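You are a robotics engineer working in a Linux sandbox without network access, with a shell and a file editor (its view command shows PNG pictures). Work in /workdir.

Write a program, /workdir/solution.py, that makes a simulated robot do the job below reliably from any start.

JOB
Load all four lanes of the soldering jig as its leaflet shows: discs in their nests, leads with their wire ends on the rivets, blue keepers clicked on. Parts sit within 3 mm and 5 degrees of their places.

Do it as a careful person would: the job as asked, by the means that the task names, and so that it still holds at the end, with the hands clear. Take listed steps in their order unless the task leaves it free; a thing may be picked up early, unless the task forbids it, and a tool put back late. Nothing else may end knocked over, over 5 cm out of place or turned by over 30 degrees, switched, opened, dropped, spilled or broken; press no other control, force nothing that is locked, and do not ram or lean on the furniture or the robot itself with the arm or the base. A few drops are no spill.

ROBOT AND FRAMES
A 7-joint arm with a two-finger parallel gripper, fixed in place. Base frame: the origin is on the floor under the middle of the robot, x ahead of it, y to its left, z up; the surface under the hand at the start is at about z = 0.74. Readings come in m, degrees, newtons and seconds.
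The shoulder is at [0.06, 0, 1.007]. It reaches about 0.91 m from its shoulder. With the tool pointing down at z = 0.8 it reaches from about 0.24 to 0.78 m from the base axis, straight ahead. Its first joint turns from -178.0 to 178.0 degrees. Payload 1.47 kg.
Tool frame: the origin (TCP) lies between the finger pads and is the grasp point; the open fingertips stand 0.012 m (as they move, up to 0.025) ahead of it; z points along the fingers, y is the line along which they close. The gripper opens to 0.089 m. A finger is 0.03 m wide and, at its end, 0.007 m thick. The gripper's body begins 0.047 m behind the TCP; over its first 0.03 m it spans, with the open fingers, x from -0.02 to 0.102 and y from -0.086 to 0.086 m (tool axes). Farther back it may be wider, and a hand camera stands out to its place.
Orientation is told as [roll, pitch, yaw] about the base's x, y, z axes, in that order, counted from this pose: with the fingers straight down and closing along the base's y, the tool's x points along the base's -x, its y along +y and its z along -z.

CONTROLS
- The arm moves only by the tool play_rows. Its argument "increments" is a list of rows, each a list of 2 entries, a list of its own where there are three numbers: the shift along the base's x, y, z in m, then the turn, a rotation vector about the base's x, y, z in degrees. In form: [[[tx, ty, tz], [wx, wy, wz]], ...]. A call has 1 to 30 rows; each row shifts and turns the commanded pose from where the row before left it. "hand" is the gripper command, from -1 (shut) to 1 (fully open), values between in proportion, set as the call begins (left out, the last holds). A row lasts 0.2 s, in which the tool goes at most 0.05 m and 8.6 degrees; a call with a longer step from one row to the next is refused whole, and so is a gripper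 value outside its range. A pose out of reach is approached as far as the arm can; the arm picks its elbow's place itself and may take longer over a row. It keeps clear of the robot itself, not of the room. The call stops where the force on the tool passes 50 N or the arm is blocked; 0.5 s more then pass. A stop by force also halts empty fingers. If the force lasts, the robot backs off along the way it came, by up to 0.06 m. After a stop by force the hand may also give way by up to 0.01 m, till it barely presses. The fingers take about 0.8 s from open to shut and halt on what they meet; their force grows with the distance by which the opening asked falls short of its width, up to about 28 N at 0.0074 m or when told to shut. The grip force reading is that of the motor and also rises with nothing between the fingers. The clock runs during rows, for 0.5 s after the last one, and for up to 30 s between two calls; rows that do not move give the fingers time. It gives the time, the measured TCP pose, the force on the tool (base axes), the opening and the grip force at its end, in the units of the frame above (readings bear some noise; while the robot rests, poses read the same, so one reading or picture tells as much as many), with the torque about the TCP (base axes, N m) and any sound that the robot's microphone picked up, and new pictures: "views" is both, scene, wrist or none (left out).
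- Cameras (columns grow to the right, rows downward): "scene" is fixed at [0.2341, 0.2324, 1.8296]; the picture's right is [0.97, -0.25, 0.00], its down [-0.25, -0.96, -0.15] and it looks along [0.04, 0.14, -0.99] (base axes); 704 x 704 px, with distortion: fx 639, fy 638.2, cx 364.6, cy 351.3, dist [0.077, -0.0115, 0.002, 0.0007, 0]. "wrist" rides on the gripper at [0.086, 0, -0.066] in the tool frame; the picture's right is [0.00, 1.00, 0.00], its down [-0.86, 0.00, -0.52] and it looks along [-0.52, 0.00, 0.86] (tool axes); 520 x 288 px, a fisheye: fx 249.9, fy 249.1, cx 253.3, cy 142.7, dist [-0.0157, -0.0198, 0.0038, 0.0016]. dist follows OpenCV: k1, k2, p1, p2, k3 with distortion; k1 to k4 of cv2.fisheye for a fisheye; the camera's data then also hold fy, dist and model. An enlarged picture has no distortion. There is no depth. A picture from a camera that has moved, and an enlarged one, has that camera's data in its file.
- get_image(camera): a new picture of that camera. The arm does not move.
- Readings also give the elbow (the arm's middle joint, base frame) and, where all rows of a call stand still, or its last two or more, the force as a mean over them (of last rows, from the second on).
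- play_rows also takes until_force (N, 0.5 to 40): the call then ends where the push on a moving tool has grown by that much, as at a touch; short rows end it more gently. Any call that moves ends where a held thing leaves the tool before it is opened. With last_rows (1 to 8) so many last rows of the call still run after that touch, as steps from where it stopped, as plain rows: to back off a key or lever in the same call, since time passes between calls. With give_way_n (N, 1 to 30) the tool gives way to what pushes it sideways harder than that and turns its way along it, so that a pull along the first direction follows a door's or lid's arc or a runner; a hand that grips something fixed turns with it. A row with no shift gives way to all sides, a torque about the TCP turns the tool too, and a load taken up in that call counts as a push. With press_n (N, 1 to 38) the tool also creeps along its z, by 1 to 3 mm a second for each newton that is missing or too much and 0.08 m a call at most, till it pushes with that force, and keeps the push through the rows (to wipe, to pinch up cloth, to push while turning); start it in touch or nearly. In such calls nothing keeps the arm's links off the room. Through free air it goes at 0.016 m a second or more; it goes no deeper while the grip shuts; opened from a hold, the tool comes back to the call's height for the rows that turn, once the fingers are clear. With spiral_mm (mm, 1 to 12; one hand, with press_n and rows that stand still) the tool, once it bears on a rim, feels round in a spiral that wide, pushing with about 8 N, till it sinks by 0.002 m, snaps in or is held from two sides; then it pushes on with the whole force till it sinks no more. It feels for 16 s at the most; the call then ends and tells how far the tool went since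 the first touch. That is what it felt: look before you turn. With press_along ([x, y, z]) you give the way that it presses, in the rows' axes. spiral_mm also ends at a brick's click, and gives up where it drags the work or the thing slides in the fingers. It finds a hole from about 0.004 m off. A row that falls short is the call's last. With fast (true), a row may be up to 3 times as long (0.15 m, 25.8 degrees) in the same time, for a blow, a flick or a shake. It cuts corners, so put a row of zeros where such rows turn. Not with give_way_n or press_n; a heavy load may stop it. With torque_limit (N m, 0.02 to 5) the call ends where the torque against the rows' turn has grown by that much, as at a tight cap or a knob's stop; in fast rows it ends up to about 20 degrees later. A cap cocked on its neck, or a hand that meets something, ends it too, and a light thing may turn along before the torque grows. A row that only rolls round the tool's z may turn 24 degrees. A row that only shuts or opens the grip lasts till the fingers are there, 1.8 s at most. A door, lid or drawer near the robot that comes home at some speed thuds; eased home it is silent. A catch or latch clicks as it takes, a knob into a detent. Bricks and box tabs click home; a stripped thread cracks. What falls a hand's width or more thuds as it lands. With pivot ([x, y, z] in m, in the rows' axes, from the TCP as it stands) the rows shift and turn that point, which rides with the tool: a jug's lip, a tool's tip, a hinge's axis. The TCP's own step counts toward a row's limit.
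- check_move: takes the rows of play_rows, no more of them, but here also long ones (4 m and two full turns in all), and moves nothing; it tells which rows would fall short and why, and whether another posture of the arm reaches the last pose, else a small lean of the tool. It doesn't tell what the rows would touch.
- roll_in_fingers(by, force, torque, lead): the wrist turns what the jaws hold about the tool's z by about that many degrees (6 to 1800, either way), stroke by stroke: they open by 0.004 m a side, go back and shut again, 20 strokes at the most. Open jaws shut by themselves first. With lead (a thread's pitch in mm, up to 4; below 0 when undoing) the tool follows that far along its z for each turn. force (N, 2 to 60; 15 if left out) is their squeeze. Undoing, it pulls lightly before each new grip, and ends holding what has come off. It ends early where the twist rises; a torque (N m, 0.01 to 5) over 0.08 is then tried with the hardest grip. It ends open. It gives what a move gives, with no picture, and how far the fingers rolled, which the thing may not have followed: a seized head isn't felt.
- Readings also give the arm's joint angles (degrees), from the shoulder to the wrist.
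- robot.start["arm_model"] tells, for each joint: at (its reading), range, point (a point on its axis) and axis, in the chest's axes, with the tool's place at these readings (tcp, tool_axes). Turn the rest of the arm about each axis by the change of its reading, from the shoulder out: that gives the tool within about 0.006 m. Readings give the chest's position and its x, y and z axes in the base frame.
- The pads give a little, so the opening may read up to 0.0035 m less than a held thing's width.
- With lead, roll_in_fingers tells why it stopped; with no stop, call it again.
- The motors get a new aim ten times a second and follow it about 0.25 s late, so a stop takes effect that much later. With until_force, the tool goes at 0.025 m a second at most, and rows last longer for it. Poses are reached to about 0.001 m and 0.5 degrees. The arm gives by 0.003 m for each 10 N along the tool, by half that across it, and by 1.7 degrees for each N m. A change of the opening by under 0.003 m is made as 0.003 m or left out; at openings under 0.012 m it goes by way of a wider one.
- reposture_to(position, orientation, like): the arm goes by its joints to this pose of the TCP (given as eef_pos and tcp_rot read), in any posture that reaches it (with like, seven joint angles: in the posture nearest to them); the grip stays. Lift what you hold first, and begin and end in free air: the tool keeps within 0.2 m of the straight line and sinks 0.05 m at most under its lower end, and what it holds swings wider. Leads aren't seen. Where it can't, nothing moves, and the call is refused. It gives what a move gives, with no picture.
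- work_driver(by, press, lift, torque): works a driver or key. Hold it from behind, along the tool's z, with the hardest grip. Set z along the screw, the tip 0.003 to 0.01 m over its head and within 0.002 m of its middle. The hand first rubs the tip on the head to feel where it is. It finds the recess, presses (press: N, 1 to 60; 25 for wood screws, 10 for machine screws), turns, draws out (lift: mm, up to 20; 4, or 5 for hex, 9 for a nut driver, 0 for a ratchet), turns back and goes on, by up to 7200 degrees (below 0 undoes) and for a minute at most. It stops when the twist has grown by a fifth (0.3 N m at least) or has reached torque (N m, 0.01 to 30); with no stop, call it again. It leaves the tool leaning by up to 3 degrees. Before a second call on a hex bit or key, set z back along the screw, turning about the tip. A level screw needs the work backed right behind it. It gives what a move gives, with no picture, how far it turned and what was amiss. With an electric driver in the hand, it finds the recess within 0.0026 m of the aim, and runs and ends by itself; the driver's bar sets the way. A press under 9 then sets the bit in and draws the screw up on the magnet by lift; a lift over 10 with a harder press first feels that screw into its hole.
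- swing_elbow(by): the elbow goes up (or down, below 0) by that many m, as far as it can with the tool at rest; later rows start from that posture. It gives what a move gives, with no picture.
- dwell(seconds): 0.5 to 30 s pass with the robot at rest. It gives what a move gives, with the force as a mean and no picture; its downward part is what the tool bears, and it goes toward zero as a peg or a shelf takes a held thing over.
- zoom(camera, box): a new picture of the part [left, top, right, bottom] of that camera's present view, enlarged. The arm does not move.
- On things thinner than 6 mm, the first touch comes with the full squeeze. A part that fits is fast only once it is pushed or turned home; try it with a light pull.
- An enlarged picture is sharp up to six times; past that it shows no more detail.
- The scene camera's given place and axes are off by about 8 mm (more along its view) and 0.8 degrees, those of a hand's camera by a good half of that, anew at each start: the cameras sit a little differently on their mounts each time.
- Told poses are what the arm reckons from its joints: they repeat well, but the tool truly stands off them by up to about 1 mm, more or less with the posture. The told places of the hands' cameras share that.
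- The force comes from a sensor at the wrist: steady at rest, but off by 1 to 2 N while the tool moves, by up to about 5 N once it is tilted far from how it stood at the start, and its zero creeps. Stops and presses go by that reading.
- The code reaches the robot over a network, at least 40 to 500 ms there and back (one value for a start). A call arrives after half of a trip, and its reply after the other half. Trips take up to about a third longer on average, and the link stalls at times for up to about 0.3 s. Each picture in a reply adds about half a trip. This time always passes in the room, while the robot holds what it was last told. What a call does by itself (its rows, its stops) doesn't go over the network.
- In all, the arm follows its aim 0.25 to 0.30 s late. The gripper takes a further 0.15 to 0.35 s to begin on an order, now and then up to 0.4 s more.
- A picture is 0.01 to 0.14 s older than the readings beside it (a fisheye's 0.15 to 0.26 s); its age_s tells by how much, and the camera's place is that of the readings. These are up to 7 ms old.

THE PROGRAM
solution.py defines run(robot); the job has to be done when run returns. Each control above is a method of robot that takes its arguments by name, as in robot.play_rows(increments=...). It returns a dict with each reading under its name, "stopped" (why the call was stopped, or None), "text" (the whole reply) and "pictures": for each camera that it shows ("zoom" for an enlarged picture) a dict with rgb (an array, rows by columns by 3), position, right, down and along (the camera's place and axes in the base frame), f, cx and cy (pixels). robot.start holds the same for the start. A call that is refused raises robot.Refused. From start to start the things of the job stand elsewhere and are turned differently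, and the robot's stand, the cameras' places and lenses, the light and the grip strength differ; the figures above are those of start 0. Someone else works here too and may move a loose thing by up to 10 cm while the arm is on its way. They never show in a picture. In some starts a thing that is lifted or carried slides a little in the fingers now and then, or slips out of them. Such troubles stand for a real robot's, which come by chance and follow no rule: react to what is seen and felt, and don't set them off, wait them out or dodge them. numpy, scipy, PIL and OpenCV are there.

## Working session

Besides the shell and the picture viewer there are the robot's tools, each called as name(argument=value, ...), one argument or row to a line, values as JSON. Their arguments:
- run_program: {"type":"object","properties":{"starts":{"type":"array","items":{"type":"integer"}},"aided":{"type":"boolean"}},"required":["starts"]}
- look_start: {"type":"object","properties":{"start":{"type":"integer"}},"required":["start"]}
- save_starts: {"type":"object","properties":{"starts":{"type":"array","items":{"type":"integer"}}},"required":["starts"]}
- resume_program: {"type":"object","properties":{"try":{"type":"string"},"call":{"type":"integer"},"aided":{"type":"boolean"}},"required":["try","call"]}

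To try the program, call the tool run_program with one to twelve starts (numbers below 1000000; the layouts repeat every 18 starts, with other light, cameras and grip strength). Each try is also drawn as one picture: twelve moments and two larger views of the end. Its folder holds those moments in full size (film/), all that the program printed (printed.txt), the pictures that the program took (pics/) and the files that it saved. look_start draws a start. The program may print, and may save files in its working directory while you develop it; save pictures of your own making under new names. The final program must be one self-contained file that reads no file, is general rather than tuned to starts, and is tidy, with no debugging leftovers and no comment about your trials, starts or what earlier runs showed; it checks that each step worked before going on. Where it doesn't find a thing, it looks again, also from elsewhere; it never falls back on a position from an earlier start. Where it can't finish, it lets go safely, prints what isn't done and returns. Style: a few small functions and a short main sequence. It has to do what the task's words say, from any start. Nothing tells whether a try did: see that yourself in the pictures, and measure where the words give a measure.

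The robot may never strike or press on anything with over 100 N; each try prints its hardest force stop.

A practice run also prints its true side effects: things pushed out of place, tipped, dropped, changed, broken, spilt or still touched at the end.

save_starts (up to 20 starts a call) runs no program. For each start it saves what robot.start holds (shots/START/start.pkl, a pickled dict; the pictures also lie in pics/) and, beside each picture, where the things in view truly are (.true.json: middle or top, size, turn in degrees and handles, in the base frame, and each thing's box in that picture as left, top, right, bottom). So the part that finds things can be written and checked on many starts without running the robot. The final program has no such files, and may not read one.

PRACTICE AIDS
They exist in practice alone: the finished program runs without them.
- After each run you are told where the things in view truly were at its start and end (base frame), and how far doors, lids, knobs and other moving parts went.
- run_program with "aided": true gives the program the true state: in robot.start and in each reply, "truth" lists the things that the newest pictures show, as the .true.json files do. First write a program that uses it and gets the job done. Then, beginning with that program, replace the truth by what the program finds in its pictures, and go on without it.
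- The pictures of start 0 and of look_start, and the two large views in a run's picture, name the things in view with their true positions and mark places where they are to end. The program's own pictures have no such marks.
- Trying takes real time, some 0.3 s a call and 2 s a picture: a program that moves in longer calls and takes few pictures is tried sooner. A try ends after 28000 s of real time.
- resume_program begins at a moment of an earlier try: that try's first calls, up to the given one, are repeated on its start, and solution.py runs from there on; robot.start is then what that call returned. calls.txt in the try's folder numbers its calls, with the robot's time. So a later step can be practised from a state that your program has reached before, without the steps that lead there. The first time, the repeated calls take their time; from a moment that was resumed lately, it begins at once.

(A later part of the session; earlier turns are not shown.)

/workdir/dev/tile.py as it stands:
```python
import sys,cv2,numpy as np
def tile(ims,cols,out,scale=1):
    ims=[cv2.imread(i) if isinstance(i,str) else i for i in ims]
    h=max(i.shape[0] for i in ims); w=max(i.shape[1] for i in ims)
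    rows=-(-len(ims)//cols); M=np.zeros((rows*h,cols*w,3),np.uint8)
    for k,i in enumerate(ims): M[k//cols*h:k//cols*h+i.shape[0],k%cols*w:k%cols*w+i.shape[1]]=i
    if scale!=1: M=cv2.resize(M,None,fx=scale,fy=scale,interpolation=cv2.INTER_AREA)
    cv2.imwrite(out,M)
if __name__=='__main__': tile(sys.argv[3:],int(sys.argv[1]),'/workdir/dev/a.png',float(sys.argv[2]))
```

```bash
cd /workdir; cat src/6_*.py src/7_*.py
```

```text
# ---------------------------------------------------------------- what is on the table

TABLE_HEIGHT = 740
CLUTTER_HEIGHT = 60
# The points of the jig's frame over which the table is surveyed; the later ones serve when something is missing.
STATIONS = ((-10, 170, 0), (-80, -90, 0), (50, -60, 0), (-130, 130, 0), (-140, -190, 0), (20, 290, 0))


class Bench:
    """The jig, the other fixtures by their shapes, the parts, and the lie of the ground between them."""

    def __init__(self, jig, foot):
        self.jig, self.parts, self.phantoms = jig, [], []  # phantoms: parts that a close look did not find
        self.fixtures = {JIG: jig, COLUMN: foot @ shift(z=jig[2, 3])}
        self.ground = np.zeros((Chart.SIZE * Chart.CELL,) * 2, np.float32)

    def move_jig(self, pose):
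        """Note that the jig has been pushed along the table, with what sits in it."""
        jig = shift(z=self.jig[2, 3] - pose[2, 3]) @ level(pose)
        self.parts = [Part(part.kind, jig @ inv(self.jig) @ part.pose, part.lane) for part in self.parts if part.lane]
        self.jig = self.fixtures[JIG] = jig

    def things(self, but=None):
        return [(part.kind.shape, part.pose) for part in self.parts if part is not but]

    def terrain(self, margin=4, but=None):
        return Terrain(self.jig, self.ground, [*self.fixtures.items(), *self.things(but)], margin)

    def relief(self, things, margin):
        return Terrain(self.jig, 0 * self.ground, things, margin)

    def loose(self, kind=None):
        return [part for part in self.parts if part.lane is None and kind in (None, part.kind)]

    def empty_lanes(self, kind):
        return [lane for lane in LANES if not any(part.kind is kind and part.lane == lane for part in self.parts)]

    def next_kind(self):
        return next((kind for kind in KINDS if self.empty_lanes(kind)), None)

    def lacks(self, kind):
        return len(self.loose(kind)) < len(self.empty_lanes(kind))

    def add(self, part):
        """Take in a part, unless it is known already; what it covers is no clutter."""
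        if not any(map(part.matches, self.parts)):
            self.parts.append(part)
            self.ground[(self.relief([(part.kind.shape, part.pose)], 10).heights > 0) & (self.ground > 0)] = 0


class Terrain:
    """The heights of the ground and of (shape, pose) pairs on it, widened by a margin, in cells of one millimetre."""

    def __init__(self, jig, ground, things, margin):
        self.jig, self.table, self.heights = jig, jig[2, 3], ground.copy()
        for shape, pose in things:
            points = place(pose, shape.cloud)
            np.maximum.at(self.heights, self.cells(points), np.float32(points[:, 2] - self.table))
        self.heights = cv2.erode(cv2.dilate(self.heights, np.ones((2 * margin + 5,) * 2)), np.ones((5, 5)))

    def cells(self, points):
        cells = np.round(place(inv(self.jig), points)[:, 1::-1]).astype(int) + len(self.heights) // 2
        return tuple(np.clip(cells, 0, len(self.heights) - 1).T)

    def under(self, points):
        return self.heights[self.cells(points)]

    def gap(self, points):
        return (points[:, 2] - self.table - self.under(points)).min()


def station(arm, jig, point):
    """A reachable pose from which the camera overlooks the table around a point of the jig's frame."""
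    for lean, distance in ((28, 520), (22, 500), (38, 520), (14, 470), (50, 520)):
        pose = arm.facing(place(jig, point), frame(jig[:3, :3], 0) @ turn("y", -lean) @ DOWN, distance, -9)
        if arm.chain.solve(pose) is not None:
            return pose
    raise Trouble("the arm cannot overlook the table")


def panorama(arm):
    return [arm.zoom(left, 0, 200) for left in (63, 243)]


def spot_jig(views, origin):
    """The jig's pose, if the views show it on the table around a frame."""
    for spot in Chart(views, origin @ shift(z=PLATE_TOP)).find(jig_score, 3):
        jig = fit(JIG, views, spot @ shift(z=-PLATE_TOP), (0.5, 0.5, 1, 3, 3, 9))
        if likeness(JIG, views, jig) > 0.27:
            return jig
    return None


def find_jig(arm):
    """Look for the jig from above, first where the scene camera points; gives its rough pose and a view of it."""
    scene = camera_pose(arm.robot.start["pictures"]["scene"])
    azimuth, radius = arm.chain.polar(scene @ shift(z=(TABLE_HEIGHT - scene[2, 3]) / scene[2, 2]))[:2]
    arm.go([shift(z=max(TABLE_HEIGHT + 340 - arm.aim[2, 3], 0)) @ arm.aim])
    for swing, radius in [(0, max(radius, 400)), *product(spread_out(120, 30), (420, 580))]:
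        guess = arm.chain.unpolar([np.clip(azimuth + swing, -160, 160), radius, TABLE_HEIGHT, 0, 0, 0]) @ DOWN
        arm.reposture(station(arm, guess, (0, 0, 0)))
        arm.grip(FULL_OPENING)
        views = panorama(arm)
        if (jig := spot_jig(views, guess)) is not None:
            return jig, views[0]
    raise Trouble("the jig was not found")


def reconcile(told_mount, jig, sightings):
    """The camera's mount and the level jig that best agree with (tool pose, jig pose seen by the camera) pairs."""
    marks = box((-200, 80), (-80, 80), (20,))

    def poses(values):
        return told_mount @ screw(values[:3], values[3:6]), level(jig) @ screw((0, 0, values[6]), values[7:])

    def misses(values):
        mount, pose = poses(values)
        return np.r_[np.ravel([place(tool @ mount @ seen - pose, marks) for tool, seen in sightings]),
                     values[:3] / 0.6, values[3:6] / 10]

    return poses(least_squares(misses, np.zeros(10), loss="soft_l1").x)


def calibrate(arm, jig, view):
    """Work out how the camera truly sits on the hand by seeing the jig from several sides; gives the bench."""
    sightings = [(view.tool, inv(view.camera) @ jig)]
    outward = bearing((jig - arm.chain.foot)[:3, 3])
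    for twist, lean in ((75, 25), (0, 0), (-75, 25), (-40, 0), (40, 25), (90, 0), (-90, 0)):
        pose = arm.facing(place(jig, (-70, 0, 0)), turn("z", outward + twist) @ turn("y", -lean) @ DOWN, 290, -8)
        terrain = Bench(level(jig), arm.chain.foot).terrain()
        if arm.route(pose, terrain):
            arm.travel(pose, terrain)
            view = arm.zoom(109, 0, 288)
            seen = fit(JIG, [view], level(jig), (0.5, 0.5, 0.6, 5, 5, 6))
            if likeness(JIG, [view], seen) > 0.25:
                sightings.append((view.tool, inv(view.camera) @ seen))
                arm.mount, jig = reconcile(arm.told_mount, jig, sightings)
        if len(sightings) == 4:
            return Bench(jig, arm.chain.foot)
    raise Trouble("the jig could not be measured")


def gather(bench, chart, views, kind):
    """Add the parts of a kind that the views show clearly, in the chart or in the seats; gives the doubtful ones."""
    seats = [bench.jig @ shift(y=lane) @ kind.seats[0] @ shift(*kind.heart) for lane in bench.empty_lanes(kind)]
    doubtful = {}
    for spot in chart.find(*kind.template) + seats:
        if bench.lacks(kind):
            pose, merit = locate(kind, views, spot, bench.jig[2, 3])
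            part = Part(kind, pose)
            merit -= 0.2 * sum(map(part.matches, bench.phantoms))
            if merit > kind.clear:
                bench.add(part)
                chart.erase(kind.shape, pose)
            elif merit > 0.15 and not any(map(part.matches, [*bench.parts, *doubtful])):
                doubtful[part] = apart(pose, bench.jig)[0] / 2000 - merit
    return sorted(doubtful, key=doubtful.get)[:3]


def take_stock(bench, views):
    """Add to the bench what the views of the table show, the newest first; gives the parts that are doubtful."""
    origin = bench.jig @ shift(z=PLATE_TOP)
    for spot in Chart(views, origin).find(leaflet_score, 3):
        bench.fixtures[LEAFLET] = spot @ shift(z=-PLATE_TOP)
    chart = Chart(views, origin, [(LEAFLET, bench.fixtures[LEAFLET])] if LEAFLET in bench.fixtures else [])
    chart.erase(JIG, bench.jig, ("other", "brown"))
    for spot in chart.find(rest_score, 3):
        bench.fixtures[REST] = fit(REST, views[:4], spot @ shift(z=-PLATE_TOP), (0, 0, 1, 3, 3, 0))
        chart.erase(REST, bench.fixtures[REST], ("other",))
    for part in bench.parts:
        chart.erase(part.kind.shape, part.pose)
    doubtful = [part for kind in (LEAD, KEEPER, DISC) for part in gather(bench, chart, views[:4], kind)]
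    clutter = cv2.morphologyEx(chart.layers["other"], cv2.MORPH_OPEN, np.ones((9, 9)))
    brink = 1 - cv2.erode(np.float32(chart.top), np.ones((25, 25)))
    bench.ground = np.kron(np.where(clutter, CLUTTER_HEIGHT, -brink / 2), np.ones((Chart.CELL,) * 2, np.float32))
    return doubtful


def overlook(arm, bench, point):
    """Views of the table from one of the stations, set right by the jig that they show."""
    arm.travel(station(arm, bench.jig, point), bench.terrain())
    views = panorama(arm)
    seen = refine(JIG, views, bench.jig, (0.15, 0.15, 0.3, 2, 2, 1))
    if likeness(JIG, views, seen) < 0.2:
        if (seen := spot_jig(views, bench.jig)) is None:
            return views
        bench.move_jig(seen)
    for view in views:
        view.camera = bench.jig @ inv(seen) @ view.camera
    return views


def surroundings(shape, poses, margin):
    return np.vstack([place(pose, shape.corners) + side for pose in poses for side in box(*[(-margin, margin)] * 3)])


def examine(arm, bench, part, grasp=None):
    """Measure a part closely from two places, with the hand turned as for a grasp if it can be; gives the views."""
    target, terrain, views = place(part.pose, part.kind.focus), bench.terrain(), []
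    stands = [turn("z", bearing(target - arm.chain.foot[:3, 3])) @ turn("y", -lean) @ DOWN for lean in (31, 55)]
    stands = [frame((part.pose @ grasp.pose)[:3, :3], 0), *stands] if grasp else stands
    for axes, distance, side in product(stands, (175, 240), np.roll((0, 65, -65), part.tries)):
        pose = arm.facing(target, axes, distance, -5) @ shift(y=side)
        if len(views) < 2 and terrain.gap(place(pose, arm.body())) > 20 and arm.route(pose, terrain):
            arm.travel(pose, terrain)
            views.append(arm.look(surroundings(part.kind.shape, [part.pose], 12)))
            views[-1].covers += bench.things(but=part)
    spot = level(part.pose, part.kind.heart)
    pose, merit = locate(part.kind, views, spot, bench.jig[2, 3], part.pose) if len(views) == 2 else (None, 0)
    if merit < part.kind.clear:
        part.tries += 1
        bench.phantoms.append(part)
        bench.parts = [other for other in bench.parts if other is not part]
        raise Trouble(f"the {part.kind.name} is not where it seemed to be")
    part.pose = pose
    for view in views:
        view.covers.append((part.kind.shape, pose))
    return views


def review(bench, views):
    """Keep the parts that the views show where they were, and in their lanes those that have the rest under them."""
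    bench.parts = [part for part in bench.parts
                   if likeness(part.kind.shape, views, part.pose) > (0.3 if part.lane else part.kind.clear)]
    for kind, part in product(KINDS, bench.parts):
        if part.lane in bench.empty_lanes(kind) and KINDS.index(kind) < KINDS.index(part.kind):
            part.lane = None


def survey(arm, bench):
    """See that the parts are where they were, and look for the others, from more places while some are missing."""
    arm.grip(FULL_OPENING)
    known, views = bench.loose() + bench.phantoms, overlook(arm, bench, STATIONS[0])
    for point in STATIONS[1:]:
        views = overlook(arm, bench, point) + views
        if point is STATIONS[1]:
            review(bench, views)
        for part in take_stock(bench, views):
            if bench.lacks(part.kind):
                with suppress(Trouble):
                    examine(arm, bench, part)
                    bench.add(part)
        if LEAFLET in bench.fixtures and not bench.lacks(LEAD) and not bench.lacks(bench.next_kind() or LEAD):
            break
    for part in bench.loose():
        part.tries = max(other.tries for other in [part, *known] if part.matches(other))
    if LEAFLET not in bench.fixtures:
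        raise Trouble("the leaflet was not found")


# ---------------------------------------------------------------- choosing the next move

# How far the fingers open beyond a part's width, and how far they keep from other things: roomy, or else tight.
FITS = ((14, 4), (8, 1), (4, 0))


@dataclass
class Move:
    """A part to be taken to a lane, or else taken or rolled to a better place, where it will then settle."""
    part: Part
    grasp: Grasp
    opening: float
    goal: np.ndarray
    settled: np.ndarray
    lane: float = None


@lru_cache(maxsize=None)
def hand_cloud(width, opening, points="cloud"):
    return np.vstack([getattr(shape, points) for shape in (HAND, fingers(round(width)), fingers(round(opening)))])


class Planner:
    """Finds moves for one part, with a given play of the fingers and margin to other things."""

    def __init__(self, arm, bench, part, play, margin):
        self.chain, self.bench, self.part, self.play = arm.chain, bench, part, play
        self.terrain = bench.terrain(margin, but=part)
        self.others = [(other.kind.shape, other.pose) for other in bench.loose() if other is not part]

    def hand(self, pose, grasp, points="cloud"):
        return place(pose @ grasp.pose, hand_cloud(grasp.width, grasp.width + self.play, points))

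    def allows(self, pose, grasp):
        """Whether the hand can come down on the part at this pose, and shut and open there."""
        tool = pose @ grasp.pose
        return (tool[2, 2] < -0.4 and all(self.terrain.gap(self.hand(pose, grasp, p)) > 0.3 for p in ("corners", "cloud"))
                and abs(self.chain.polar(tool)[3]) < 35
                and all(self.chain.solve(shift(z=rise) @ tool, slack=3) is not None for rise in (0, 70)))

    def covered(self):
        """Whether a loose part lies on the part."""
        points = self.part.points
        return (self.bench.relief(self.others, 1).under(points) > points[:, 2] - self.terrain.table + 9).any()

    def cost(self, grasp):
        """What speaks against a grasp; the more often the part was tried, the more is left to chance."""
        camera_inward = -unit(self.part.pose[:2, 3] - self.chain.foot[:2, 3]) @ (self.part.pose @ grasp.pose)[:2, 0]
        return grasp.cost + camera_inward / 12 + max(self.part.tries - 1, 0) * RANDOM.random() / 2

    def to_lane(self):
        part, jig = self.part, self.bench.jig
        lanes = sorted(self.bench.empty_lanes(part.kind), key=lambda y: -abs(y - (inv(jig) @ part.pose)[1, 3]))
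        seats = [(lane, jig @ shift(y=lane) @ seat) for lane, seat in product(lanes, part.kind.seats)]
        taken = self.bench.relief(self.others, 6)
        seats = [(lane, seat) for lane, seat in seats if not taken.under(place(seat, part.kind.shape.cloud)).any()]
        for grasp in sorted((grasp for grasp in part.kind.grasps if grasp.cost < FIT_FOR_LANES), key=self.cost):
            if self.allows(part.pose, grasp):
                for lane, seat in sorted(seats, key=lambda item: abs(self.chain.polar(item[1] @ grasp.pose)[5]) > 90):
                    if self.allows(seat, grasp):
                        return Move(part, grasp, grasp.width + self.play, seat, seat, lane)

    def rolled_over(self):
        """A stroke of the shut fingertips across the grommet of a lead that lies upside down on the bare table."""
        part = self.part
        if part.kind is not LEAD or tilt(part.pose[:3, 2]) < 165 or part.pose[2, 3] > self.terrain.table + 12:
            return None
        for way, end in product((1, -1), (90, -90)):
            tool = level(part.pose) @ shift(3.5, -way * ROLL / 2, 10 + fingertip(0)) @ turn("z", end) @ DOWN
            stroke = Grasp(inv(part.pose) @ tool, 0, 0)
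            poses = [shift(*level(part.pose)[:3, 1] * way * ROLL * share) @ part.pose for share in (0, 0.5, 1, 1.4, 2)]
            if (all(self.allows(pose, stroke) for pose in poses)
                    and not any(self.terrain.under(place(pose, LEAD.shape.cloud)).any() for pose in poses[:4])):
                return Move(part, stroke, 0, poses[4], poses[3] @ turn("x", 180))

    def free_places(self, pose):
        """The places on the bare table for a pose that is given at a spot seen from the arm's foot; the best first."""
        poses, cloud = self.spots @ pose, self.part.kind.shape.cloud
        points = place(poses, cloud[::len(cloud) // 150])
        return poses[~self.floor.under(points.reshape(-1, 3)).reshape(len(poses), -1).any(1)]

    @cached_property
    def floor(self):
        return self.bench.terrain(14, but=self.part)

    @cached_property
    def spots(self):
        spots = np.array([self.chain.foot @ turn("z", azimuth) @ shift(radius, 0, self.floor.table)
                          for azimuth, radius in product(range(-165, 166, 3), range(400, 680, 25))])
        points = spots[:, :3, 3]
        costs = (norm(points - self.part.pose[:3, 3], axis=1) / 2 + RANDOM.uniform(0, 30, len(spots))
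                 + abs(norm(points[:, :2] - self.chain.foot[:2, 3], axis=1) - 540))
        return np.array([spots[k] for k in costs.argsort() if not self.floor.under(points[[k]])])

    def releases(self, stance, grasps):
        """(grasp, pose) pairs for letting the part go so that it comes to rest in a stance; the best first."""
        kind, found = self.part.kind, []
        slant = upright_turn(stance[:3, :3] @ self.part.pose[2, :3])
        for angle in {min(norm(slant), kind.tipping * share) for share in (0, 0.8, 1)}:
            pose = lowered(kind, screw(angle * unit(slant)) @ stance @ shift(*np.negative(kind.heart)), 0)
            for grasp in grasps:
                if (pose @ grasp.pose)[2, 2] < -0.4 and (lift := 0.5 - self.hand(pose, grasp, "corners")[:, 2].min()) < 7:
                    found.append((self.cost(grasp) + angle / 90 + max(lift, 0) / 2, grasp, shift(z=max(lift, 0)) @ pose))
        return [entry[1:] for entry in sorted(found, key=lambda entry: entry[0])]

    def aside(self, grasps):
        """A move to a free place where the part is easy to take again, in the best stance that can be managed."""
        part, takes = self.part, lru_cache(maxsize=None)(lambda grasp: self.allows(self.part.pose, grasp))
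        grasps = [grasp for grasp in grasps if (part.pose @ grasp.pose)[2, 2] < -0.4]
        for stance in part.kind.stances:
            handy = [grasp for grasp in part.kind.grasps if grasp.cost < 0.7 and (stance @ grasp.pose)[2, 2] < -0.7]
            for grasp, released in islice((pair for pair in self.releases(stance, grasps) if takes(pair[0])), 5):
                def awkwardness(heading):
                    *_, sideways, inward, twist = self.chain.polar(self.spots[0] @ heading @ released @ grasp.pose)
                    return abs(sideways) + max(inward, 0) + abs(twist) / 20

                for heading in sorted(turns("z", 20), key=awkwardness)[:12]:
                    for goal in self.free_places(heading @ released)[:25]:
                        after = lowered(part.kind, righted(part.kind, goal, stance), self.floor.table)
                        if self.allows(goal, grasp) and (not handy or any(self.allows(after, again) for again in handy)):
                            return Move(part, grasp, grasp.width + self.play, goal, after)


def plan(arm, bench, kind, parts):
    """The next move towards filling the lanes with this kind: straight there, or else by way of a better place."""
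    def planners(ranks):
        for part, sizes in sorted(product(ranks, FITS), key=lambda pair: (ranks[pair[0]] + pair[0].tries // 3,
                                                                          -pair[1][0], pair[0].tries)):
            if part.tries < 12 and not (planner := Planner(arm, bench, part, *sizes)).covered():
                yield planner

    own = {part: 1 for part in parts if part.kind is kind}
    for planner in planners(own):
        if move := planner.to_lane():
            return move
    seats = bench.relief([(kind.shape, bench.jig @ shift(y=y) @ kind.seats[0]) for y in bench.empty_lanes(kind)], 20)
    fellows = bench.relief([(kind.shape, part.pose) for part in bench.loose(kind)], 30)
    ranks = {part: 2 for part in parts if fellows.under(part.points).any()}
    for planner in planners({**ranks, **own, **{part: 0 for part in parts if seats.under(part.points).any()}}):
        if move := planner.rolled_over() or planner.aside(planner.part.kind.grasps):
            return move
    return None
```

```bash
cd /workdir; cat src/8_*.py; cat dev/trace.py dev/hook.py dev/scatter.py dev/build.sh dev/save_bench.py dev/final_truth.py
```

```text
# ---------------------------------------------------------------- handling the parts

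def jig_as_seen(bench, views):
    return refine(JIG, views, bench.jig, (0.1, 0.1, 0.2, 1, 1, 0.4), (2, 1.5, 1, 0.7))


def pick(arm, bench, move):
    part, tool = move.part, move.part.pose @ move.grasp.pose
    arm.grip(move.opening)
    arm.travel(shift(z=22) @ tool, bench.terrain(1, but=part))
    if not arm.follow([tool], step=5, until_force=4) and arm.pose[2, 3] > tool[2, 3] + 1.5:
        raise Trouble(f"the fingers met something on their way to the {part.kind.name}")
    arm.grip(0)
    if abs(arm.opening - move.grasp.width) > 2:
        arm.grip(move.opening)
        raise Trouble(f"the fingers did not shut squarely on the {part.kind.name}")
    arm.load, arm.hold = part, inv(arm.pose) @ part.pose
    arm.hold[1, 3] -= (arm.hold @ move.grasp.pose)[1, 3]
    arm.go([shift(z=20) @ arm.aim], step=10)


def measure_hold(arm, bench, goal):
    """See how the part sits in the fingers; gives the view."""
    kind = arm.load.kind
    view = arm.look(surroundings(kind.shape, [arm.pose @ arm.hold, goal], 10))
    guess = view.tool @ arm.hold
    spot = level(guess, place(inv(arm.hold), (0, 0, fingertip(arm.opening) - 4)))
    steady = refine(kind.shape, [view], guess, kind.steady)
    slid = fit(kind.shape, [view], spot, kind.slide, [inv(spot) @ guess])
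    pose = slid if likeness(kind.shape, [view], slid) > 1.5 * likeness(kind.shape, [view], steady) else steady
    note("  steady", _pp(steady, guess), "%.2f" % likeness(kind.shape, [view], steady), "slid", _pp(slid, guess), "%.2f" % likeness(kind.shape, [view], slid))
    if likeness(kind.shape, [view], pose) < 0.25:
        raise Trouble(f"the {kind.name} has turned in the fingers")
    arm.hold = inv(view.tool) @ pose
    view.covers += [(kind.shape, pose), *bench.things(but=arm.load)]
    return view


def lower(arm, tool):
    """Bring the held part down until it touches."""
    arm.go([shift(z=17) @ tool] * 2, step=5)
    arm.follow([shift(z=-2) @ tool], step=2.5, until_force=3)


def insert(arm, seat):
    """Feel the held part into its seat, each time at the nearest place not yet tried; a keeper round about its pins."""
    kind = arm.load.kind
    low, high = np.array(kind.leeway)
    nudges = sorted(product(*map(np.arange, low, high + 0.1, (0.5, 0.5))), key=lambda xy: norm(xy - (low + high) / 2))
    too_high = (seat @ inv(arm.hold))[2, 3] + kind.tolerance + 1.2
    for _ in range(12):
        lower(arm, seat @ shift(*nudges[0]) @ inv(arm.hold))
        met = np.clip((inv(seat) @ arm.pose @ arm.hold)[:2, 3], low, high)
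        note("  lower", nudges[0][0], nudges[0][1], (inv(seat) @ arm.pose @ arm.hold)[:3, 3])
        if kind is KEEPER and arm.pose[2, 3] > too_high:
            arm.wait(5, press_n=12, spiral_mm=3)
            note("  spiral", (inv(seat) @ arm.pose @ arm.hold)[:3, 3])
        if arm.pose[2, 3] < too_high:
            return
        arm.go([shift(z=6) @ arm.aim], step=5)
        if not (nudges := [nudge for nudge in nudges if norm(nudge - met) > kind.catch]):
            break
    raise Trouble(f"the {kind.name} did not go into its place")


def put(arm, bench, move):
    part, terrain = move.part, bench.terrain(1, but=move.part)
    arm.travel(shift(z=20) @ move.goal @ inv(arm.hold), terrain, gently=True)
    if move.lane is None:
        lower(arm, move.goal @ inv(arm.hold))
    else:
        view = measure_hold(arm, bench, move.goal)
        tool = move.goal @ inv(arm.hold)
        if terrain.gap(place(tool, hand_cloud(move.grasp.width, move.opening))) < -3 or arm.chain.solve(tool) is None:
            raise Trouble(f"the {part.kind.name} has slid too far in the fingers")
        insert(arm, jig_as_seen(bench, [view]) @ inv(bench.jig) @ move.goal)
    arm.load, part.pose = None, move.settled
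    arm.grip(move.opening)
    arm.follow([shift(z=25) @ arm.aim], step=12)


def click_on(arm, bench, seat):
    """Press on a keeper's knob with the shut fingers; tells whether it was heard to click or is felt to be down."""
    terrain, top = bench.terrain(1), seat @ shift(z=KNOB_TOP + fingertip(0))
    arm.grip(0)
    tools = sorted((top @ turn("z", end) @ DOWN for end in (0, 180)), key=lambda pose: abs(arm.chain.polar(pose)[5]))
    tool = next((pose for pose in tools if arm.route(shift(z=10) @ pose, terrain)), tools[0])
    arm.travel(shift(z=10) @ tool, terrain)
    arm.follow([shift(z=-3) @ tool], step=4, until_force=4)
    note("  touch %.1f" % (arm.pose - tool)[2, 3], arm.reading["ft_force"])
    arm.wait(8, press_n=32)
    note("  press %.1f" % (arm.pose - tool)[2, 3], arm.reading["ft_force"])
    home = "snap" in str(arm.reading.get("heard")) or abs(arm.pose[2, 3] - tool[2, 3] + 1) < 1.8
    arm.follow([shift(z=25) @ tool], step=12)
    return home


def secure(arm, bench, part, views):
    """Tells whether a part that was just examined sits in a lane; if so, a keeper is clicked on, and the lane noted."""
    kind, jig = part.kind, jig_as_seen(bench, views)
    middle = shift(*kind.shape.middle)
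    for lane, seat in product(bench.empty_lanes(kind), kind.seats):
        seat = shift(y=lane) @ seat
        off, askew = apart(part.pose @ middle, jig @ seat @ middle)
        if off < 20 and askew < 90: note(" seat", _pp(part.pose @ middle, jig @ seat @ middle))
        if off < kind.tolerance and askew < 4 and (kind is not KEEPER or click_on(arm, bench, jig @ seat)):
            part.pose, part.lane = bench.jig @ seat, lane
            return True
    return False


def roll_over(arm, bench, move):
    """Press on the grommet with the shut fingertips and draw them across it."""
    start, end = (pose @ move.grasp.pose for pose in (move.part.pose, move.goal))
    arm.grip(0)
    arm.travel(shift(z=12) @ start, bench.terrain(1))
    arm.follow([shift(z=-3) @ start], step=3, until_force=3)
    pressed = end @ inv(start) @ shift(z=-1) @ arm.aim
    note("  roll touch %.1f" % (arm.pose - start)[2, 3], arm.reading["ft_force"])
    arm.go([shift(z=-1) @ arm.aim, pressed], step=4)
    note("  roll end %.1f" % (arm.pose - start)[2, 3], arm.reading["ft_force"])
    arm.go([shift(z=25) @ pressed], step=8)
    move.part.pose = move.settled


def advance(arm, bench, kind):
    """Make one move towards filling the lanes with this kind of part, after a close look at the part."""
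    idea = plan(arm, bench, kind, bench.loose())
    part = idea.part if idea else min(bench.loose(kind), key=lambda part: part.tries, default=None)
    if part is None:
        raise Trouble(f"no loose {kind.name} was found")
    views = examine(arm, bench, part, idea and idea.grasp)
    if part.kind is kind and secure(arm, bench, part, views):
        return
    move = plan(arm, bench, kind, [part])
    part.tries += 1
    if not move:
        raise Trouble(f"the {part.kind.name} cannot be taken")
    if not move.opening:
        return roll_over(arm, bench, move)
    pick(arm, bench, move)
    put(arm, bench, move)
    if move.lane and not secure(arm, bench, part, examine(arm, bench, part, move.grasp)):
        raise Trouble(f"the {kind.name} does not sit in its place")


def let_go(arm, bench):
    """Set down what the fingers still hold, on the bare table if that can be reached, and rise."""
    part = arm.load
    if part:
        grasp, part.pose = Grasp(inv(arm.hold), arm.opening, 0), arm.pose @ arm.hold
        with suppress(Trouble, arm.robot.Refused):
            if move := Planner(arm, bench, part, *FITS[0]).aside([grasp]):
                arm.travel(shift(z=25) @ move.goal @ grasp.pose, bench.terrain(1, but=part), gently=True)
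        with suppress(Trouble, arm.robot.Refused):
            arm.follow([shift(z=-80) @ arm.aim], step=5, until_force=3)
            arm.load = None
            arm.grip(arm.opening + 14)
    with suppress(Trouble, arm.robot.Refused):
        arm.follow([shift(z=40) @ arm.aim], step=15)


def load_lanes(arm, bench):
    """Load kind after kind, looking over the table after each kind and after each trouble, until all is in place."""
    setbacks = 0
    for _ in range(40):
        try:
            survey(arm, bench)
            if not (kind := bench.next_kind()):
                return
            for _ in range(12):
                if bench.empty_lanes(kind):
                    advance(arm, bench, kind)
                    setbacks = 0
        except (Trouble, arm.robot.Refused) as trouble:
            print(f"Setback: {trouble}.")
            let_go(arm, bench)
            if (setbacks := setbacks + 1) == 7:
                return


def run(robot):
    arm = Arm(robot)
    try:
        bench = calibrate(arm, *find_jig(arm))
    except (Trouble, robot.Refused) as trouble:
        return print(f"Nothing is loaded: {trouble}.")
    load_lanes(arm, bench)
    missing = [f"{len(bench.empty_lanes(kind))} {kind.name}(s)" for kind in KINDS if bench.empty_lanes(kind)]
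    print(f"Not loaded: {', '.join(missing)}." if missing else "All four lanes are loaded.")


# ---- development tracing
def _pp(pose, ref=None):
    if ref is not None: pose = inv(ref) @ pose
    return "%s %s" % (pose[:3, 3].round(1), turn_vector(pose).round(1))
def _wrap(name, before=None, after=None):
    f = globals()[name]
    def g(*a, **k):
        s = before(*a, **k) if before else None
        r = f(*a, **k)
        if after: after(s, r, *a, **k)
        return r
    globals()[name] = g
def _desc(s, m, arm, b, kind, parts):
    if not m: return note("NO PLAN", kind.name, len(parts))
    t = m.part.pose @ m.grasp.pose; g = m.goal @ m.grasp.pose
    if len(parts) == 1: note("MOVE %s c%.1f o%d lane %s t%d>%d pick %s put %s from %s to %s" % (m.part.kind.name, m.grasp.cost, m.opening - m.grasp.width, m.lane, tilt(m.part.pose[:3, 2]), tilt(m.settled[:3, 2]), arm.chain.polar(t).round().astype(int)[[1, 3, 4, 5]], arm.chain.polar(g).round().astype(int)[[1, 3, 4, 5]], (inv(b.jig) @ m.part.pose)[:3, 3].astype(int), (inv(b.jig) @ m.settled)[:2, 3].astype(int)))
_wrap("plan", None, _desc)
LOCS = []
def _loc(s, r, kind, views, spot, table, *exp):
    names = {k.shape: k.name for k in KINDS}
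    LOCS.append(dict(call=len(LOG) - 1, kind=kind.name, spot=spot, table=table, exp=exp, pose=r[0], merit=r[1], views=[(v.call, v.camera, [(names[c], p) for c, p in v.covers[1:]]) for v in views]))
    _pickle.dump(LOCS, open("locs.pkl", "wb"))
    if exp: note(" examine #%d" % (len(LOG) - 1), kind.name, _pp(r[0], exp[0]), "tilt %d like %.2f" % (tilt(r[0][:3, 2]), r[1]))
_wrap("locate", None, _loc)
_zoom = Arm.zoom
def _z(self, *a):
    v = _zoom(self, *a); v.call = len(LOG) - 1; return v
Arm.zoom = _z
_wrap("take_stock", lambda b, v: note(" stock", ["%s%.2f" % (p.kind.name[0], likeness(p.kind.shape, v[:4], p.pose)) for p in b.parts]), lambda s, r, b, v: note(" stock", ["%s%.2f" % (p.kind.name[0], likeness(p.kind.shape, v[:4], p.pose)) for p in b.loose()]))
_wrap("pick", None, lambda s, r, arm, b, m: note(" picked w %.1f" % arm.opening, _pp(arm.hold @ m.grasp.pose)))
_wrap("measure_hold", lambda arm, b, g: arm.hold, lambda s, v, arm, b, g: note(" hold #%d" % (len(LOG) - 1), _pp(arm.hold, s), "w %.1f" % arm.opening))
_wrap("jig_as_seen", None, lambda s, r, b, v: note(" jig", _pp(r, b.jig)))
_wrap("survey", None, lambda s, r, arm, b: (note("SURVEY #%d" % (len(LOG) - 1), "".join(p.kind.name[0].upper() if p.lane else p.kind.name[0] for p in b.parts)), save_bench(arm, b, "bench_%03d.pkl" % len(LOG))))
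_print = print
def print(*a):
    _print(*a); note("PRINT", *a)


# ---- development recorder
import pickle as _pickle, time as _time, traceback as _tb
_run = run
LOG = []
def note(*a):
    open("log.txt", "a").write("%6.1f " % _T[0] + " ".join(str(x) for x in a) + "\n")
_T = [0.0]
class _Rec:
    def __init__(s, r): s.r, s.start, s.Refused = r, r.start, r.Refused; LOG.append(("start", {}, s.slim(r.start)))
    def slim(s, v): return {**v, "pictures": {k: {**p, "rgb": None} for k, p in v.get("pictures", {}).items()}}
    def __getattr__(s, n):
        def f(**k):
            v = getattr(s.r, n)(**k); LOG.append((n, k, s.slim(v))); _T[0] = v.get("time_s", _T[0])
            if v.get("stopped") or v.get("heard"): note("  call", len(LOG) - 1, n, {a: b for a, b in k.items() if a != "increments"}, str(v.get("stopped"))[:40], v.get("eef_pos"), v.get("ft_force"), v.get("heard"))
            return v
        return f
def run(robot):
    np.set_printoptions(precision=1, suppress=True, linewidth=200)
    t = _time.process_time()
    try: _run(_Rec(robot))
    except Exception: print(_tb.format_exc()[-900:])
    finally:
        _pickle.dump(LOG, open("calls.pkl", "wb")); print("sim %.0f cpu %.0f calls %d pics %d" % (_T[0], _time.process_time() - t, len(LOG), sum(c[0] == "zoom" for c in LOG)))


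# ---- development: drop parts at random and photograph them
def _things(robot):
    t = robot.get_image(camera="scene").get("truth")
    return t["things"] if isinstance(t, dict) else t
def run(robot):
    import pickle
    arm = Arm(robot); bench = calibrate(arm, *find_jig(arm)); survey(arm, bench)
    rng = np.random.default_rng(int(abs(bench.jig[0, 3]) * 1000)); cases = []
    def park(): arm.travel(station(arm, bench.jig, STATIONS[4]), bench.terrain())
    todo = bench.loose(DISC) + bench.loose(KEEPER)[:3] + bench.loose(LEAD)[:3]
    for part in todo:
        try:
            pl = Planner(arm, bench, part, *FITS[0]); grasp = next(pl.grasps(), None)
            if grasp is None: continue
            examine(arm, bench, part, part.pose @ grasp.pose)
            pick(arm, bench, Move(part, grasp, grasp.width + 14, None, None))
            for _ in range(200):
                if part.kind is LEAD: at = (rng.uniform(-220, -120), rng.uniform(-200, 200)); spin = turn("z", rng.normal() * 25)
                else:
                    at = (rng.uniform(-200, 110), rng.uniform(-110, 110)) if rng.random() < 0.6 else (rng.uniform(-200, 110), rng.uniform(-250, 250))
                    spin = turn("z", rng.uniform(-180, 180)) @ screw(rng.normal(size=3) * (15, 40, 0))
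                goal = bench.jig @ shift(*at, 0) @ spin
                goal = lowered(part.kind, goal, bench.jig[2, 3] + 64) @ inv(arm.hold)
                if goal[2, 2] < -0.6 and bench.terrain(1, but=part).gap(place(goal, arm.body())) > 5 and arm.route(goal, bench.terrain(1, but=part)): break
            else:
                let_go(arm, bench); continue
            arm.travel(goal, bench.terrain(1, but=part), gently=True)
            arm.load = None; here = place(arm.pose @ arm.hold, part.kind.shape.middle)
            v = rng.normal(size=2) * 6
            arm.follow([shift(*(v * k), 0) @ goal for k in range(1, 5)], hand=0.2)
            arm.grip(FULL_OPENING); arm.follow([shift(z=60) @ arm.aim])
            bench.parts.remove(part)
            views = overlook(arm, bench, STATIONS[0]); views = overlook(arm, bench, STATIONS[1]) + views
            old = [place(p.pose, p.kind.shape.middle) for p in bench.parts if p.kind is part.kind] + [c["centre"] for c in cases if c["kind"] == part.kind.name]
            T = {tuple(x["centre"]): x for c in [LOG[v.call][2].get("truth") for v in views] for x in ((c["things"] if isinstance(c, dict) else c) or []) if x["name"].endswith(part.kind.name)}
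            T = [x for x in T.values() if all(norm(1000 * np.array(x["centre"]) - o) > 9 for o in old)]
            if not T: print("lost", part.kind.name); continue
            x = min(T, key=lambda x: norm(1000 * np.array(x["centre"]) - here)); target = 1000 * np.array(x["centre"])
            out = bearing(target - arm.chain.foot[:3, 3]); close = []; terrain = bench.terrain()
            reach = 170 if part.kind is LEAD else 32
            for twist, lean, side in ((0, 31, 0), (0, 31, 65), (70, 0, 0), (0, 0, 0), (-70, 0, 0)):
                if part.kind is LEAD: twist += wrap(2 * (x["yaw"] - out)) / 2
                pose = arm.facing(target, turn("z", out + twist) @ turn("y", -lean) @ DOWN, 240 if part.kind is LEAD else 190, -5) @ shift(y=side)
                if terrain.gap(place(pose, arm.body())) > 25 and arm.route(pose, terrain):
                    arm.travel(pose, terrain); close.append(arm.look(target + box(*[(-reach, reach)] * 2, (-20, 20))))
            cases.append(dict(kind=part.kind.name, truth=x, centre=target, far=[(v.call, v.camera, []) for v in views], close=[(v.call, v.camera, []) for v in close],
                              parts=[(p.kind.name, p.pose) for p in bench.parts]))
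            pickle.dump(cases, open("cases.pkl", "wb"))
            print(part.kind.name, place(inv(bench.jig), target).astype(int), x["tilt"])
        except (Trouble, robot.Refused) as t:
            print("trouble", t); let_go(arm, bench)
#!/bin/bash
# build.sh [extra.py ...]  : development build (with recorder)
cd /workdir; cat src/[1-9]_*.py "$@" dev/hook.py > solution.py; python3 -m py_compile solution.py && wc -l solution.py


def save_bench(arm, bench, name="bench.pkl"):
    import pickle
    start = {**arm.robot.start, "pictures": {"wrist": arm.robot.start["pictures"]["wrist"]}}
    pickle.dump(dict(start=start, mount=arm.mount, jig=bench.jig, ground=bench.ground, leaflet=bench.fixtures.get(LEAFLET), rest=bench.fixtures.get(REST),
                     parts=[(p.kind.name, p.pose) for p in bench.parts]), open(name, "wb"))


_run0 = run
def run(robot):
    _run0(robot)
    t = robot.get_image(camera="scene").get("truth")
    t = t["things"] if isinstance(t, dict) else t
    if t: print("tilts", {k: [x["tilt"] for x in t if x["name"].endswith(k)] for k in ("disc", "lead", "keeper")})
```

```bash
cd /workdir; cat dev/lib.py dev/r11.py dev/p1.py dev/sub.py
```

```text
import glob,pickle,json,sys,time,re
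sys.path.insert(0,'/workdir/dev')
from tile import tile
exec(''.join(open(f).read() for f in sorted(glob.glob('/workdir/src/[1-9]_*.py'))))
np.set_printoptions(precision=2,suppress=True,linewidth=170)
def draw(view,rgb,things,count=900):
    im=(255*(rgb[:,:,::-1]/255.)**.8).astype('uint8').copy()
    for shape,pose,col in things:
        P,_,_=view.outline(shape,pose,count)
        for u in view.project(P): im[int(round(u[1])),int(round(u[0]))]=col
    return im
import os
def load_run(folder):
    folder=folder if folder.startswith('/') else '/workdir/runs/'+folder
    L=pickle.load(open(folder+'/calls.pkl','rb')); files=iter(sorted(glob.glob(folder+'/pics/*_zoom.png')))
    L[0][2]['pictures']['wrist']['rgb']=np.zeros((288,520,3),'uint8')
    for n,k,v in L:
        if n=='zoom': v['pictures']['zoom']['file']=next(files)
    return L
def picture(v):
    p=dict(v['pictures']['zoom']); p['rgb']=cv2.imread(p['file'])[:,:,::-1].copy(); return p
class Replay:
    Refused=ValueError
    def __init__(s,folder): s.L=load_run(folder); s.start=s.L[0][2]; s.i=0
    def __getattr__(s,n):
        def f(**k):
            s.i+=1; m,_,v=s.L[s.i]; assert m==n,(s.i,m,n)
            return {**v,'pictures':{'zoom':picture(v)}} if n=='zoom' else v
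        return f
def views_of(L,mount=None):
    """call number -> view, with .rgb"""
    class R: start=L[0][2]
    a=Arm(R); out={}; w=89
    for i,(n,k,v) in enumerate(L):
        w=1000*v.get('width',w/1000)
        if n=='zoom':
            p=picture(v); out[i]=View(p,camera_pose(p)@inv(a.told_mount),a.told_mount if mount is None else mount,w); out[i].rgb=p['rgb']
    return a,out
def truth(n): return json.load(open(f'/workdir/shots/{n}/pics/000_scene.true.json'))['things']
def bench_of(n):
    d=pickle.load(open(f'/workdir/dev/bench{n}.pkl','rb'))
    class R: start=d['start']
    a=Arm(R); a.mount=d['mount']; b=Bench(d['jig'],a.chain.foot); b.ground=d['ground']; b.fixtures[LEAFLET]=d['leaflet']
    if d['rest'] is not None: b.fixtures[REST]=d['rest']
    b.parts=[Part({k.name:k for k in (DISC,LEAD,KEEPER)}[k],p) for k,p in d['parts']]
    for p in b.parts:
        flat=lowered(p.kind,p.pose if p.kind is LEAD else righted(p.kind,p.pose,max(p.kind.stances,key=lambda s:s[2]@p.pose[2])),b.jig[2,3])
        if p.kind is not LEAD or flat[2,3]>p.pose[2,3]: p.pose=flat
    return a,b
def hmap(b):
    h=b.terrain(1).heights; im=cv2.applyColorMap(np.uint8(np.clip(h*3+30,0,255)*(h>=0)),cv2.COLORMAP_TURBO); return np.rot90(im[::-1][60:1060,200:900][::-1],1)[:,::-1].copy()
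def pic(run,call):
    return f'/workdir/runs/{run}/pics/%03d_zoom.png'%call
KN={k.name:k for k in KINDS}
_runs={}
def loc_case(run,entry):
    """views of a recorded locate call"""
    if run not in _runs: _runs[run]=load_run(run)
    L=_runs[run]; views=[]
    class R: start=L[0][2]
    a=Arm(R)
    for call,camera,covers in entry['views']:
        p=picture(L[call][2]); w=next(1000*L[i][2]['width'] for i in range(call,-1,-1) if 'width' in L[i][2])
        v=View(p,camera_pose(p)@inv(a.told_mount),a.told_mount,w); v.camera=camera; v.rgb=p['rgb']; v.covers+=[(KN[n].shape,q) for n,q in covers]; views.append(v)
    return views
def locs(run): return pickle.load(open(f'/workdir/runs/{run}/locs.pkl','rb'))
def show_loc(run,call,extra=()):
    e=[e for e in locs(run) if e['call']==call][-1]; V=loc_case(run,e); k=KN[e['kind']]
    T=[(k.shape,p,(0,255,255)) for p in e['exp']]+([(k.shape,e['pose'],(0,255,0))] if e['pose'] is not None else [])
    print(run,call,k.name,'exp',[round(likeness(k.shape,V,p),2) for p in e['exp']],'found',None if e['pose'] is None else round(likeness(k.shape,V,e['pose']),2))
    return [draw(v,v.rgb,T,500) for v in V]
def raw(run,call):
    if run not in _runs: _runs[run]=load_run(run)
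    L=_runs[run]
    while L[call][0]!='zoom': call-=1
    return cv2.imread(L[call][2]['pictures']['zoom']['file'])
def bench_at(run,call):
    d=pickle.load(open(f'/workdir/runs/{run}/bench_%03d.pkl'%call,'rb'))
    class R: start=d['start']
    a=Arm(R); a.mount=d['mount']; b=Bench(d['jig'],a.chain.foot); b.ground=d['ground']
    if d['leaflet'] is not None: b.fixtures[LEAFLET]=d['leaflet']
    if d['rest'] is not None: b.fixtures[REST]=d['rest']
    b.parts=[Part(KN[k],p) for k,p in d['parts']]
    return a,b
def survey_views(run,call,mount,jig,n=4):
    """the n station views up to this call, newest pair first"""
    if run not in _runs: _runs[run]=load_run(run)
    L=_runs[run]
    class R: start=L[0][2]
    a=Arm(R); idx=[i for i in range(call+1) if L[i][0]=='zoom'][-n:]; out=[]
    for pair in (idx[k:k+2] for k in range(0,n,2)):
        V=[]
        for i in pair:
            p=picture(L[i][2]); v=View(p,camera_pose(p)@inv(a.told_mount),mount,89); v.rgb=p['rgb']; V.append(v)
        seen=refine(JIG,V,jig,(0.15,0.15,0.3,2,2,1))
        for v in V: v.camera=jig@inv(seen)@v.camera
        out=V+out
    return out
def seated(b):
    for p in b.parts:
        for y in LANES:
            for s in p.kind.seats:
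                if apart(p.pose,b.jig@shift(y=y)@s)[0]<0.01: p.lane=y
_bench_at=bench_at
def bench_at(run,call):
    a,b=_bench_at(run,call); seated(b); return a,b
def truths(v,b,name=''):
    t=v.get('truth') or []; t=t['things'] if isinstance(t,dict) else t
    return [(x['name'].split()[-1],place(inv(b.jig),1000*np.array(x['centre'])).round().astype(int).tolist(),int(wrap(x['yaw']-bearing(b.jig[:3,0]))),x['tilt']) for x in t if x['name'].endswith(name)]
def cases(kind=None,pat='019'):
    out=[]
    for f in sorted(glob.glob(f'/workdir/runs/{pat}_start*/cases.pkl')):
        run=f.split('/')[-2]
        for c in pickle.load(open(f,'rb')):
            if kind in (None,c['kind']):
                c['run']=run; c['benchcall']=int(sorted(glob.glob(f'/workdir/runs/{run}/bench_*.pkl'))[0][-7:-4]); out.append(c)
    return out
def case_views(c,which='close'): return loc_case(c['run'],dict(views=c[which]))
def label(im,t): im=im.copy(); cv2.putText(im,str(t),(8,40),0,1.3,(0,255,255),3); return im
# planner on the dropped parts, alone among the jig (and the seated parts of earlier kinds)
exec(open('/workdir/dev/lib.py').read())
from multiprocessing import Pool
R={n:pickle.load(open(f'/workdir/dev/refs_{n}.pkl','rb')) for n in KN}; CS={n:cases(n) for n in KN}
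def desc(m,a,b):
    t=m.part.pose@m.grasp.pose; g=m.goal@m.grasp.pose
    return '%s c%.1f w%d o%d pick %s put %s t%d lift%.0f'%('LANE' if m.lane else 'roll' if not m.opening else 'aside',m.grasp.cost,m.grasp.width,m.opening-m.grasp.width,a.chain.polar(t).round().astype(int)[[3,4]],a.chain.polar(g).round().astype(int)[[3,4]],tilt(m.settled[:3,2]),0 if m.lane else place(m.goal,m.part.kind.shape.corners)[:,2].min()-b.jig[2,3])
def one(job):
    n,i=job; k=KN[n]; c=CS[n][i]; r=R[n][i]; a,b=bench_at(c['run'],c['benchcall'])
    b.parts=[Part(q,b.jig@shift(y=y)@q.seats[0],y) for q in KINDS[:KINDS.index(k)] for y in LANES]; p=Part(k,r); b.parts.append(p); out=[]; t=time.time()
    for _ in range(5):
        m=plan(a,b,k,[p])
        if not m: out.append('FAIL'); break
        out.append(desc(m,a,b)); p.pose=m.settled; p.tries+=1
        if m.lane: break
    return '%s %d t%d %s %.0fs: %s'%(n,i,c['truth']['tilt'],place(inv(b.jig)@r,k.heart).astype(int),time.time()-t,' | '.join(out[:-1]+[out[-1][:9]]))
with Pool(2) as P:
    for o in P.imap(one,[(n,i) for n in sys.argv[1:] for i in range(len(CS[n]))]): print(o,flush=True)
exec(open('/workdir/dev/lib.py').read())
def desc(m,a,b):
    t=m.part.pose@m.grasp.pose; g=m.goal@m.grasp.pose
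    return '%s%d c%.1f o%d lane %s pick %s put %s at %s tilt %d'%(m.part.kind.name,b.parts.index(m.part),m.grasp.cost,m.opening-m.grasp.width,m.lane,a.chain.polar(t).round().astype(int)[[1,3,4,5]],a.chain.polar(g).round().astype(int)[[1,3,4,5]],(inv(b.jig)@m.settled)[:2,3].astype(int),tilt(m.settled[:3,2]))
def dry(a,b,verbose=True):
    seq=''
    for kind in (DISC,LEAD,KEEPER):
        for i in range(10):
            if not b.empty_lanes(kind) or not b.loose(kind): break
            t=time.time()
            m=plan(a,b,kind,b.loose())
            if not m: print('   FAIL',kind.name); break
            if verbose or (m.grasp.cost>1 ) or (m.lane is None and kind is not KEEPER) or time.time()-t>5: print('   %.1fs'%(time.time()-t),desc(m,a,b))
            m.part.pose,m.part.lane=m.settled,m.lane; m.part.tries+=1
            seq+=m.part.kind.name[0].upper() if m.lane else m.part.kind.name[0]
    print('  ',seq)
if __name__=='__main__':
  for n in map(int,sys.argv[2:]):
    print(n); dry(*bench_of(n),sys.argv[1]=='v')
def sub(f,a,b,n=1):
    f='/workdir/'+f if '/' in f else __import__('glob').glob('/workdir/src/%s_*.py'%f)[0]
    s=open(f).read(); assert a in s,(f,a); open(f,'w').write(s.replace(a,b) if n==0 else s.replace(a,b,n))
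```

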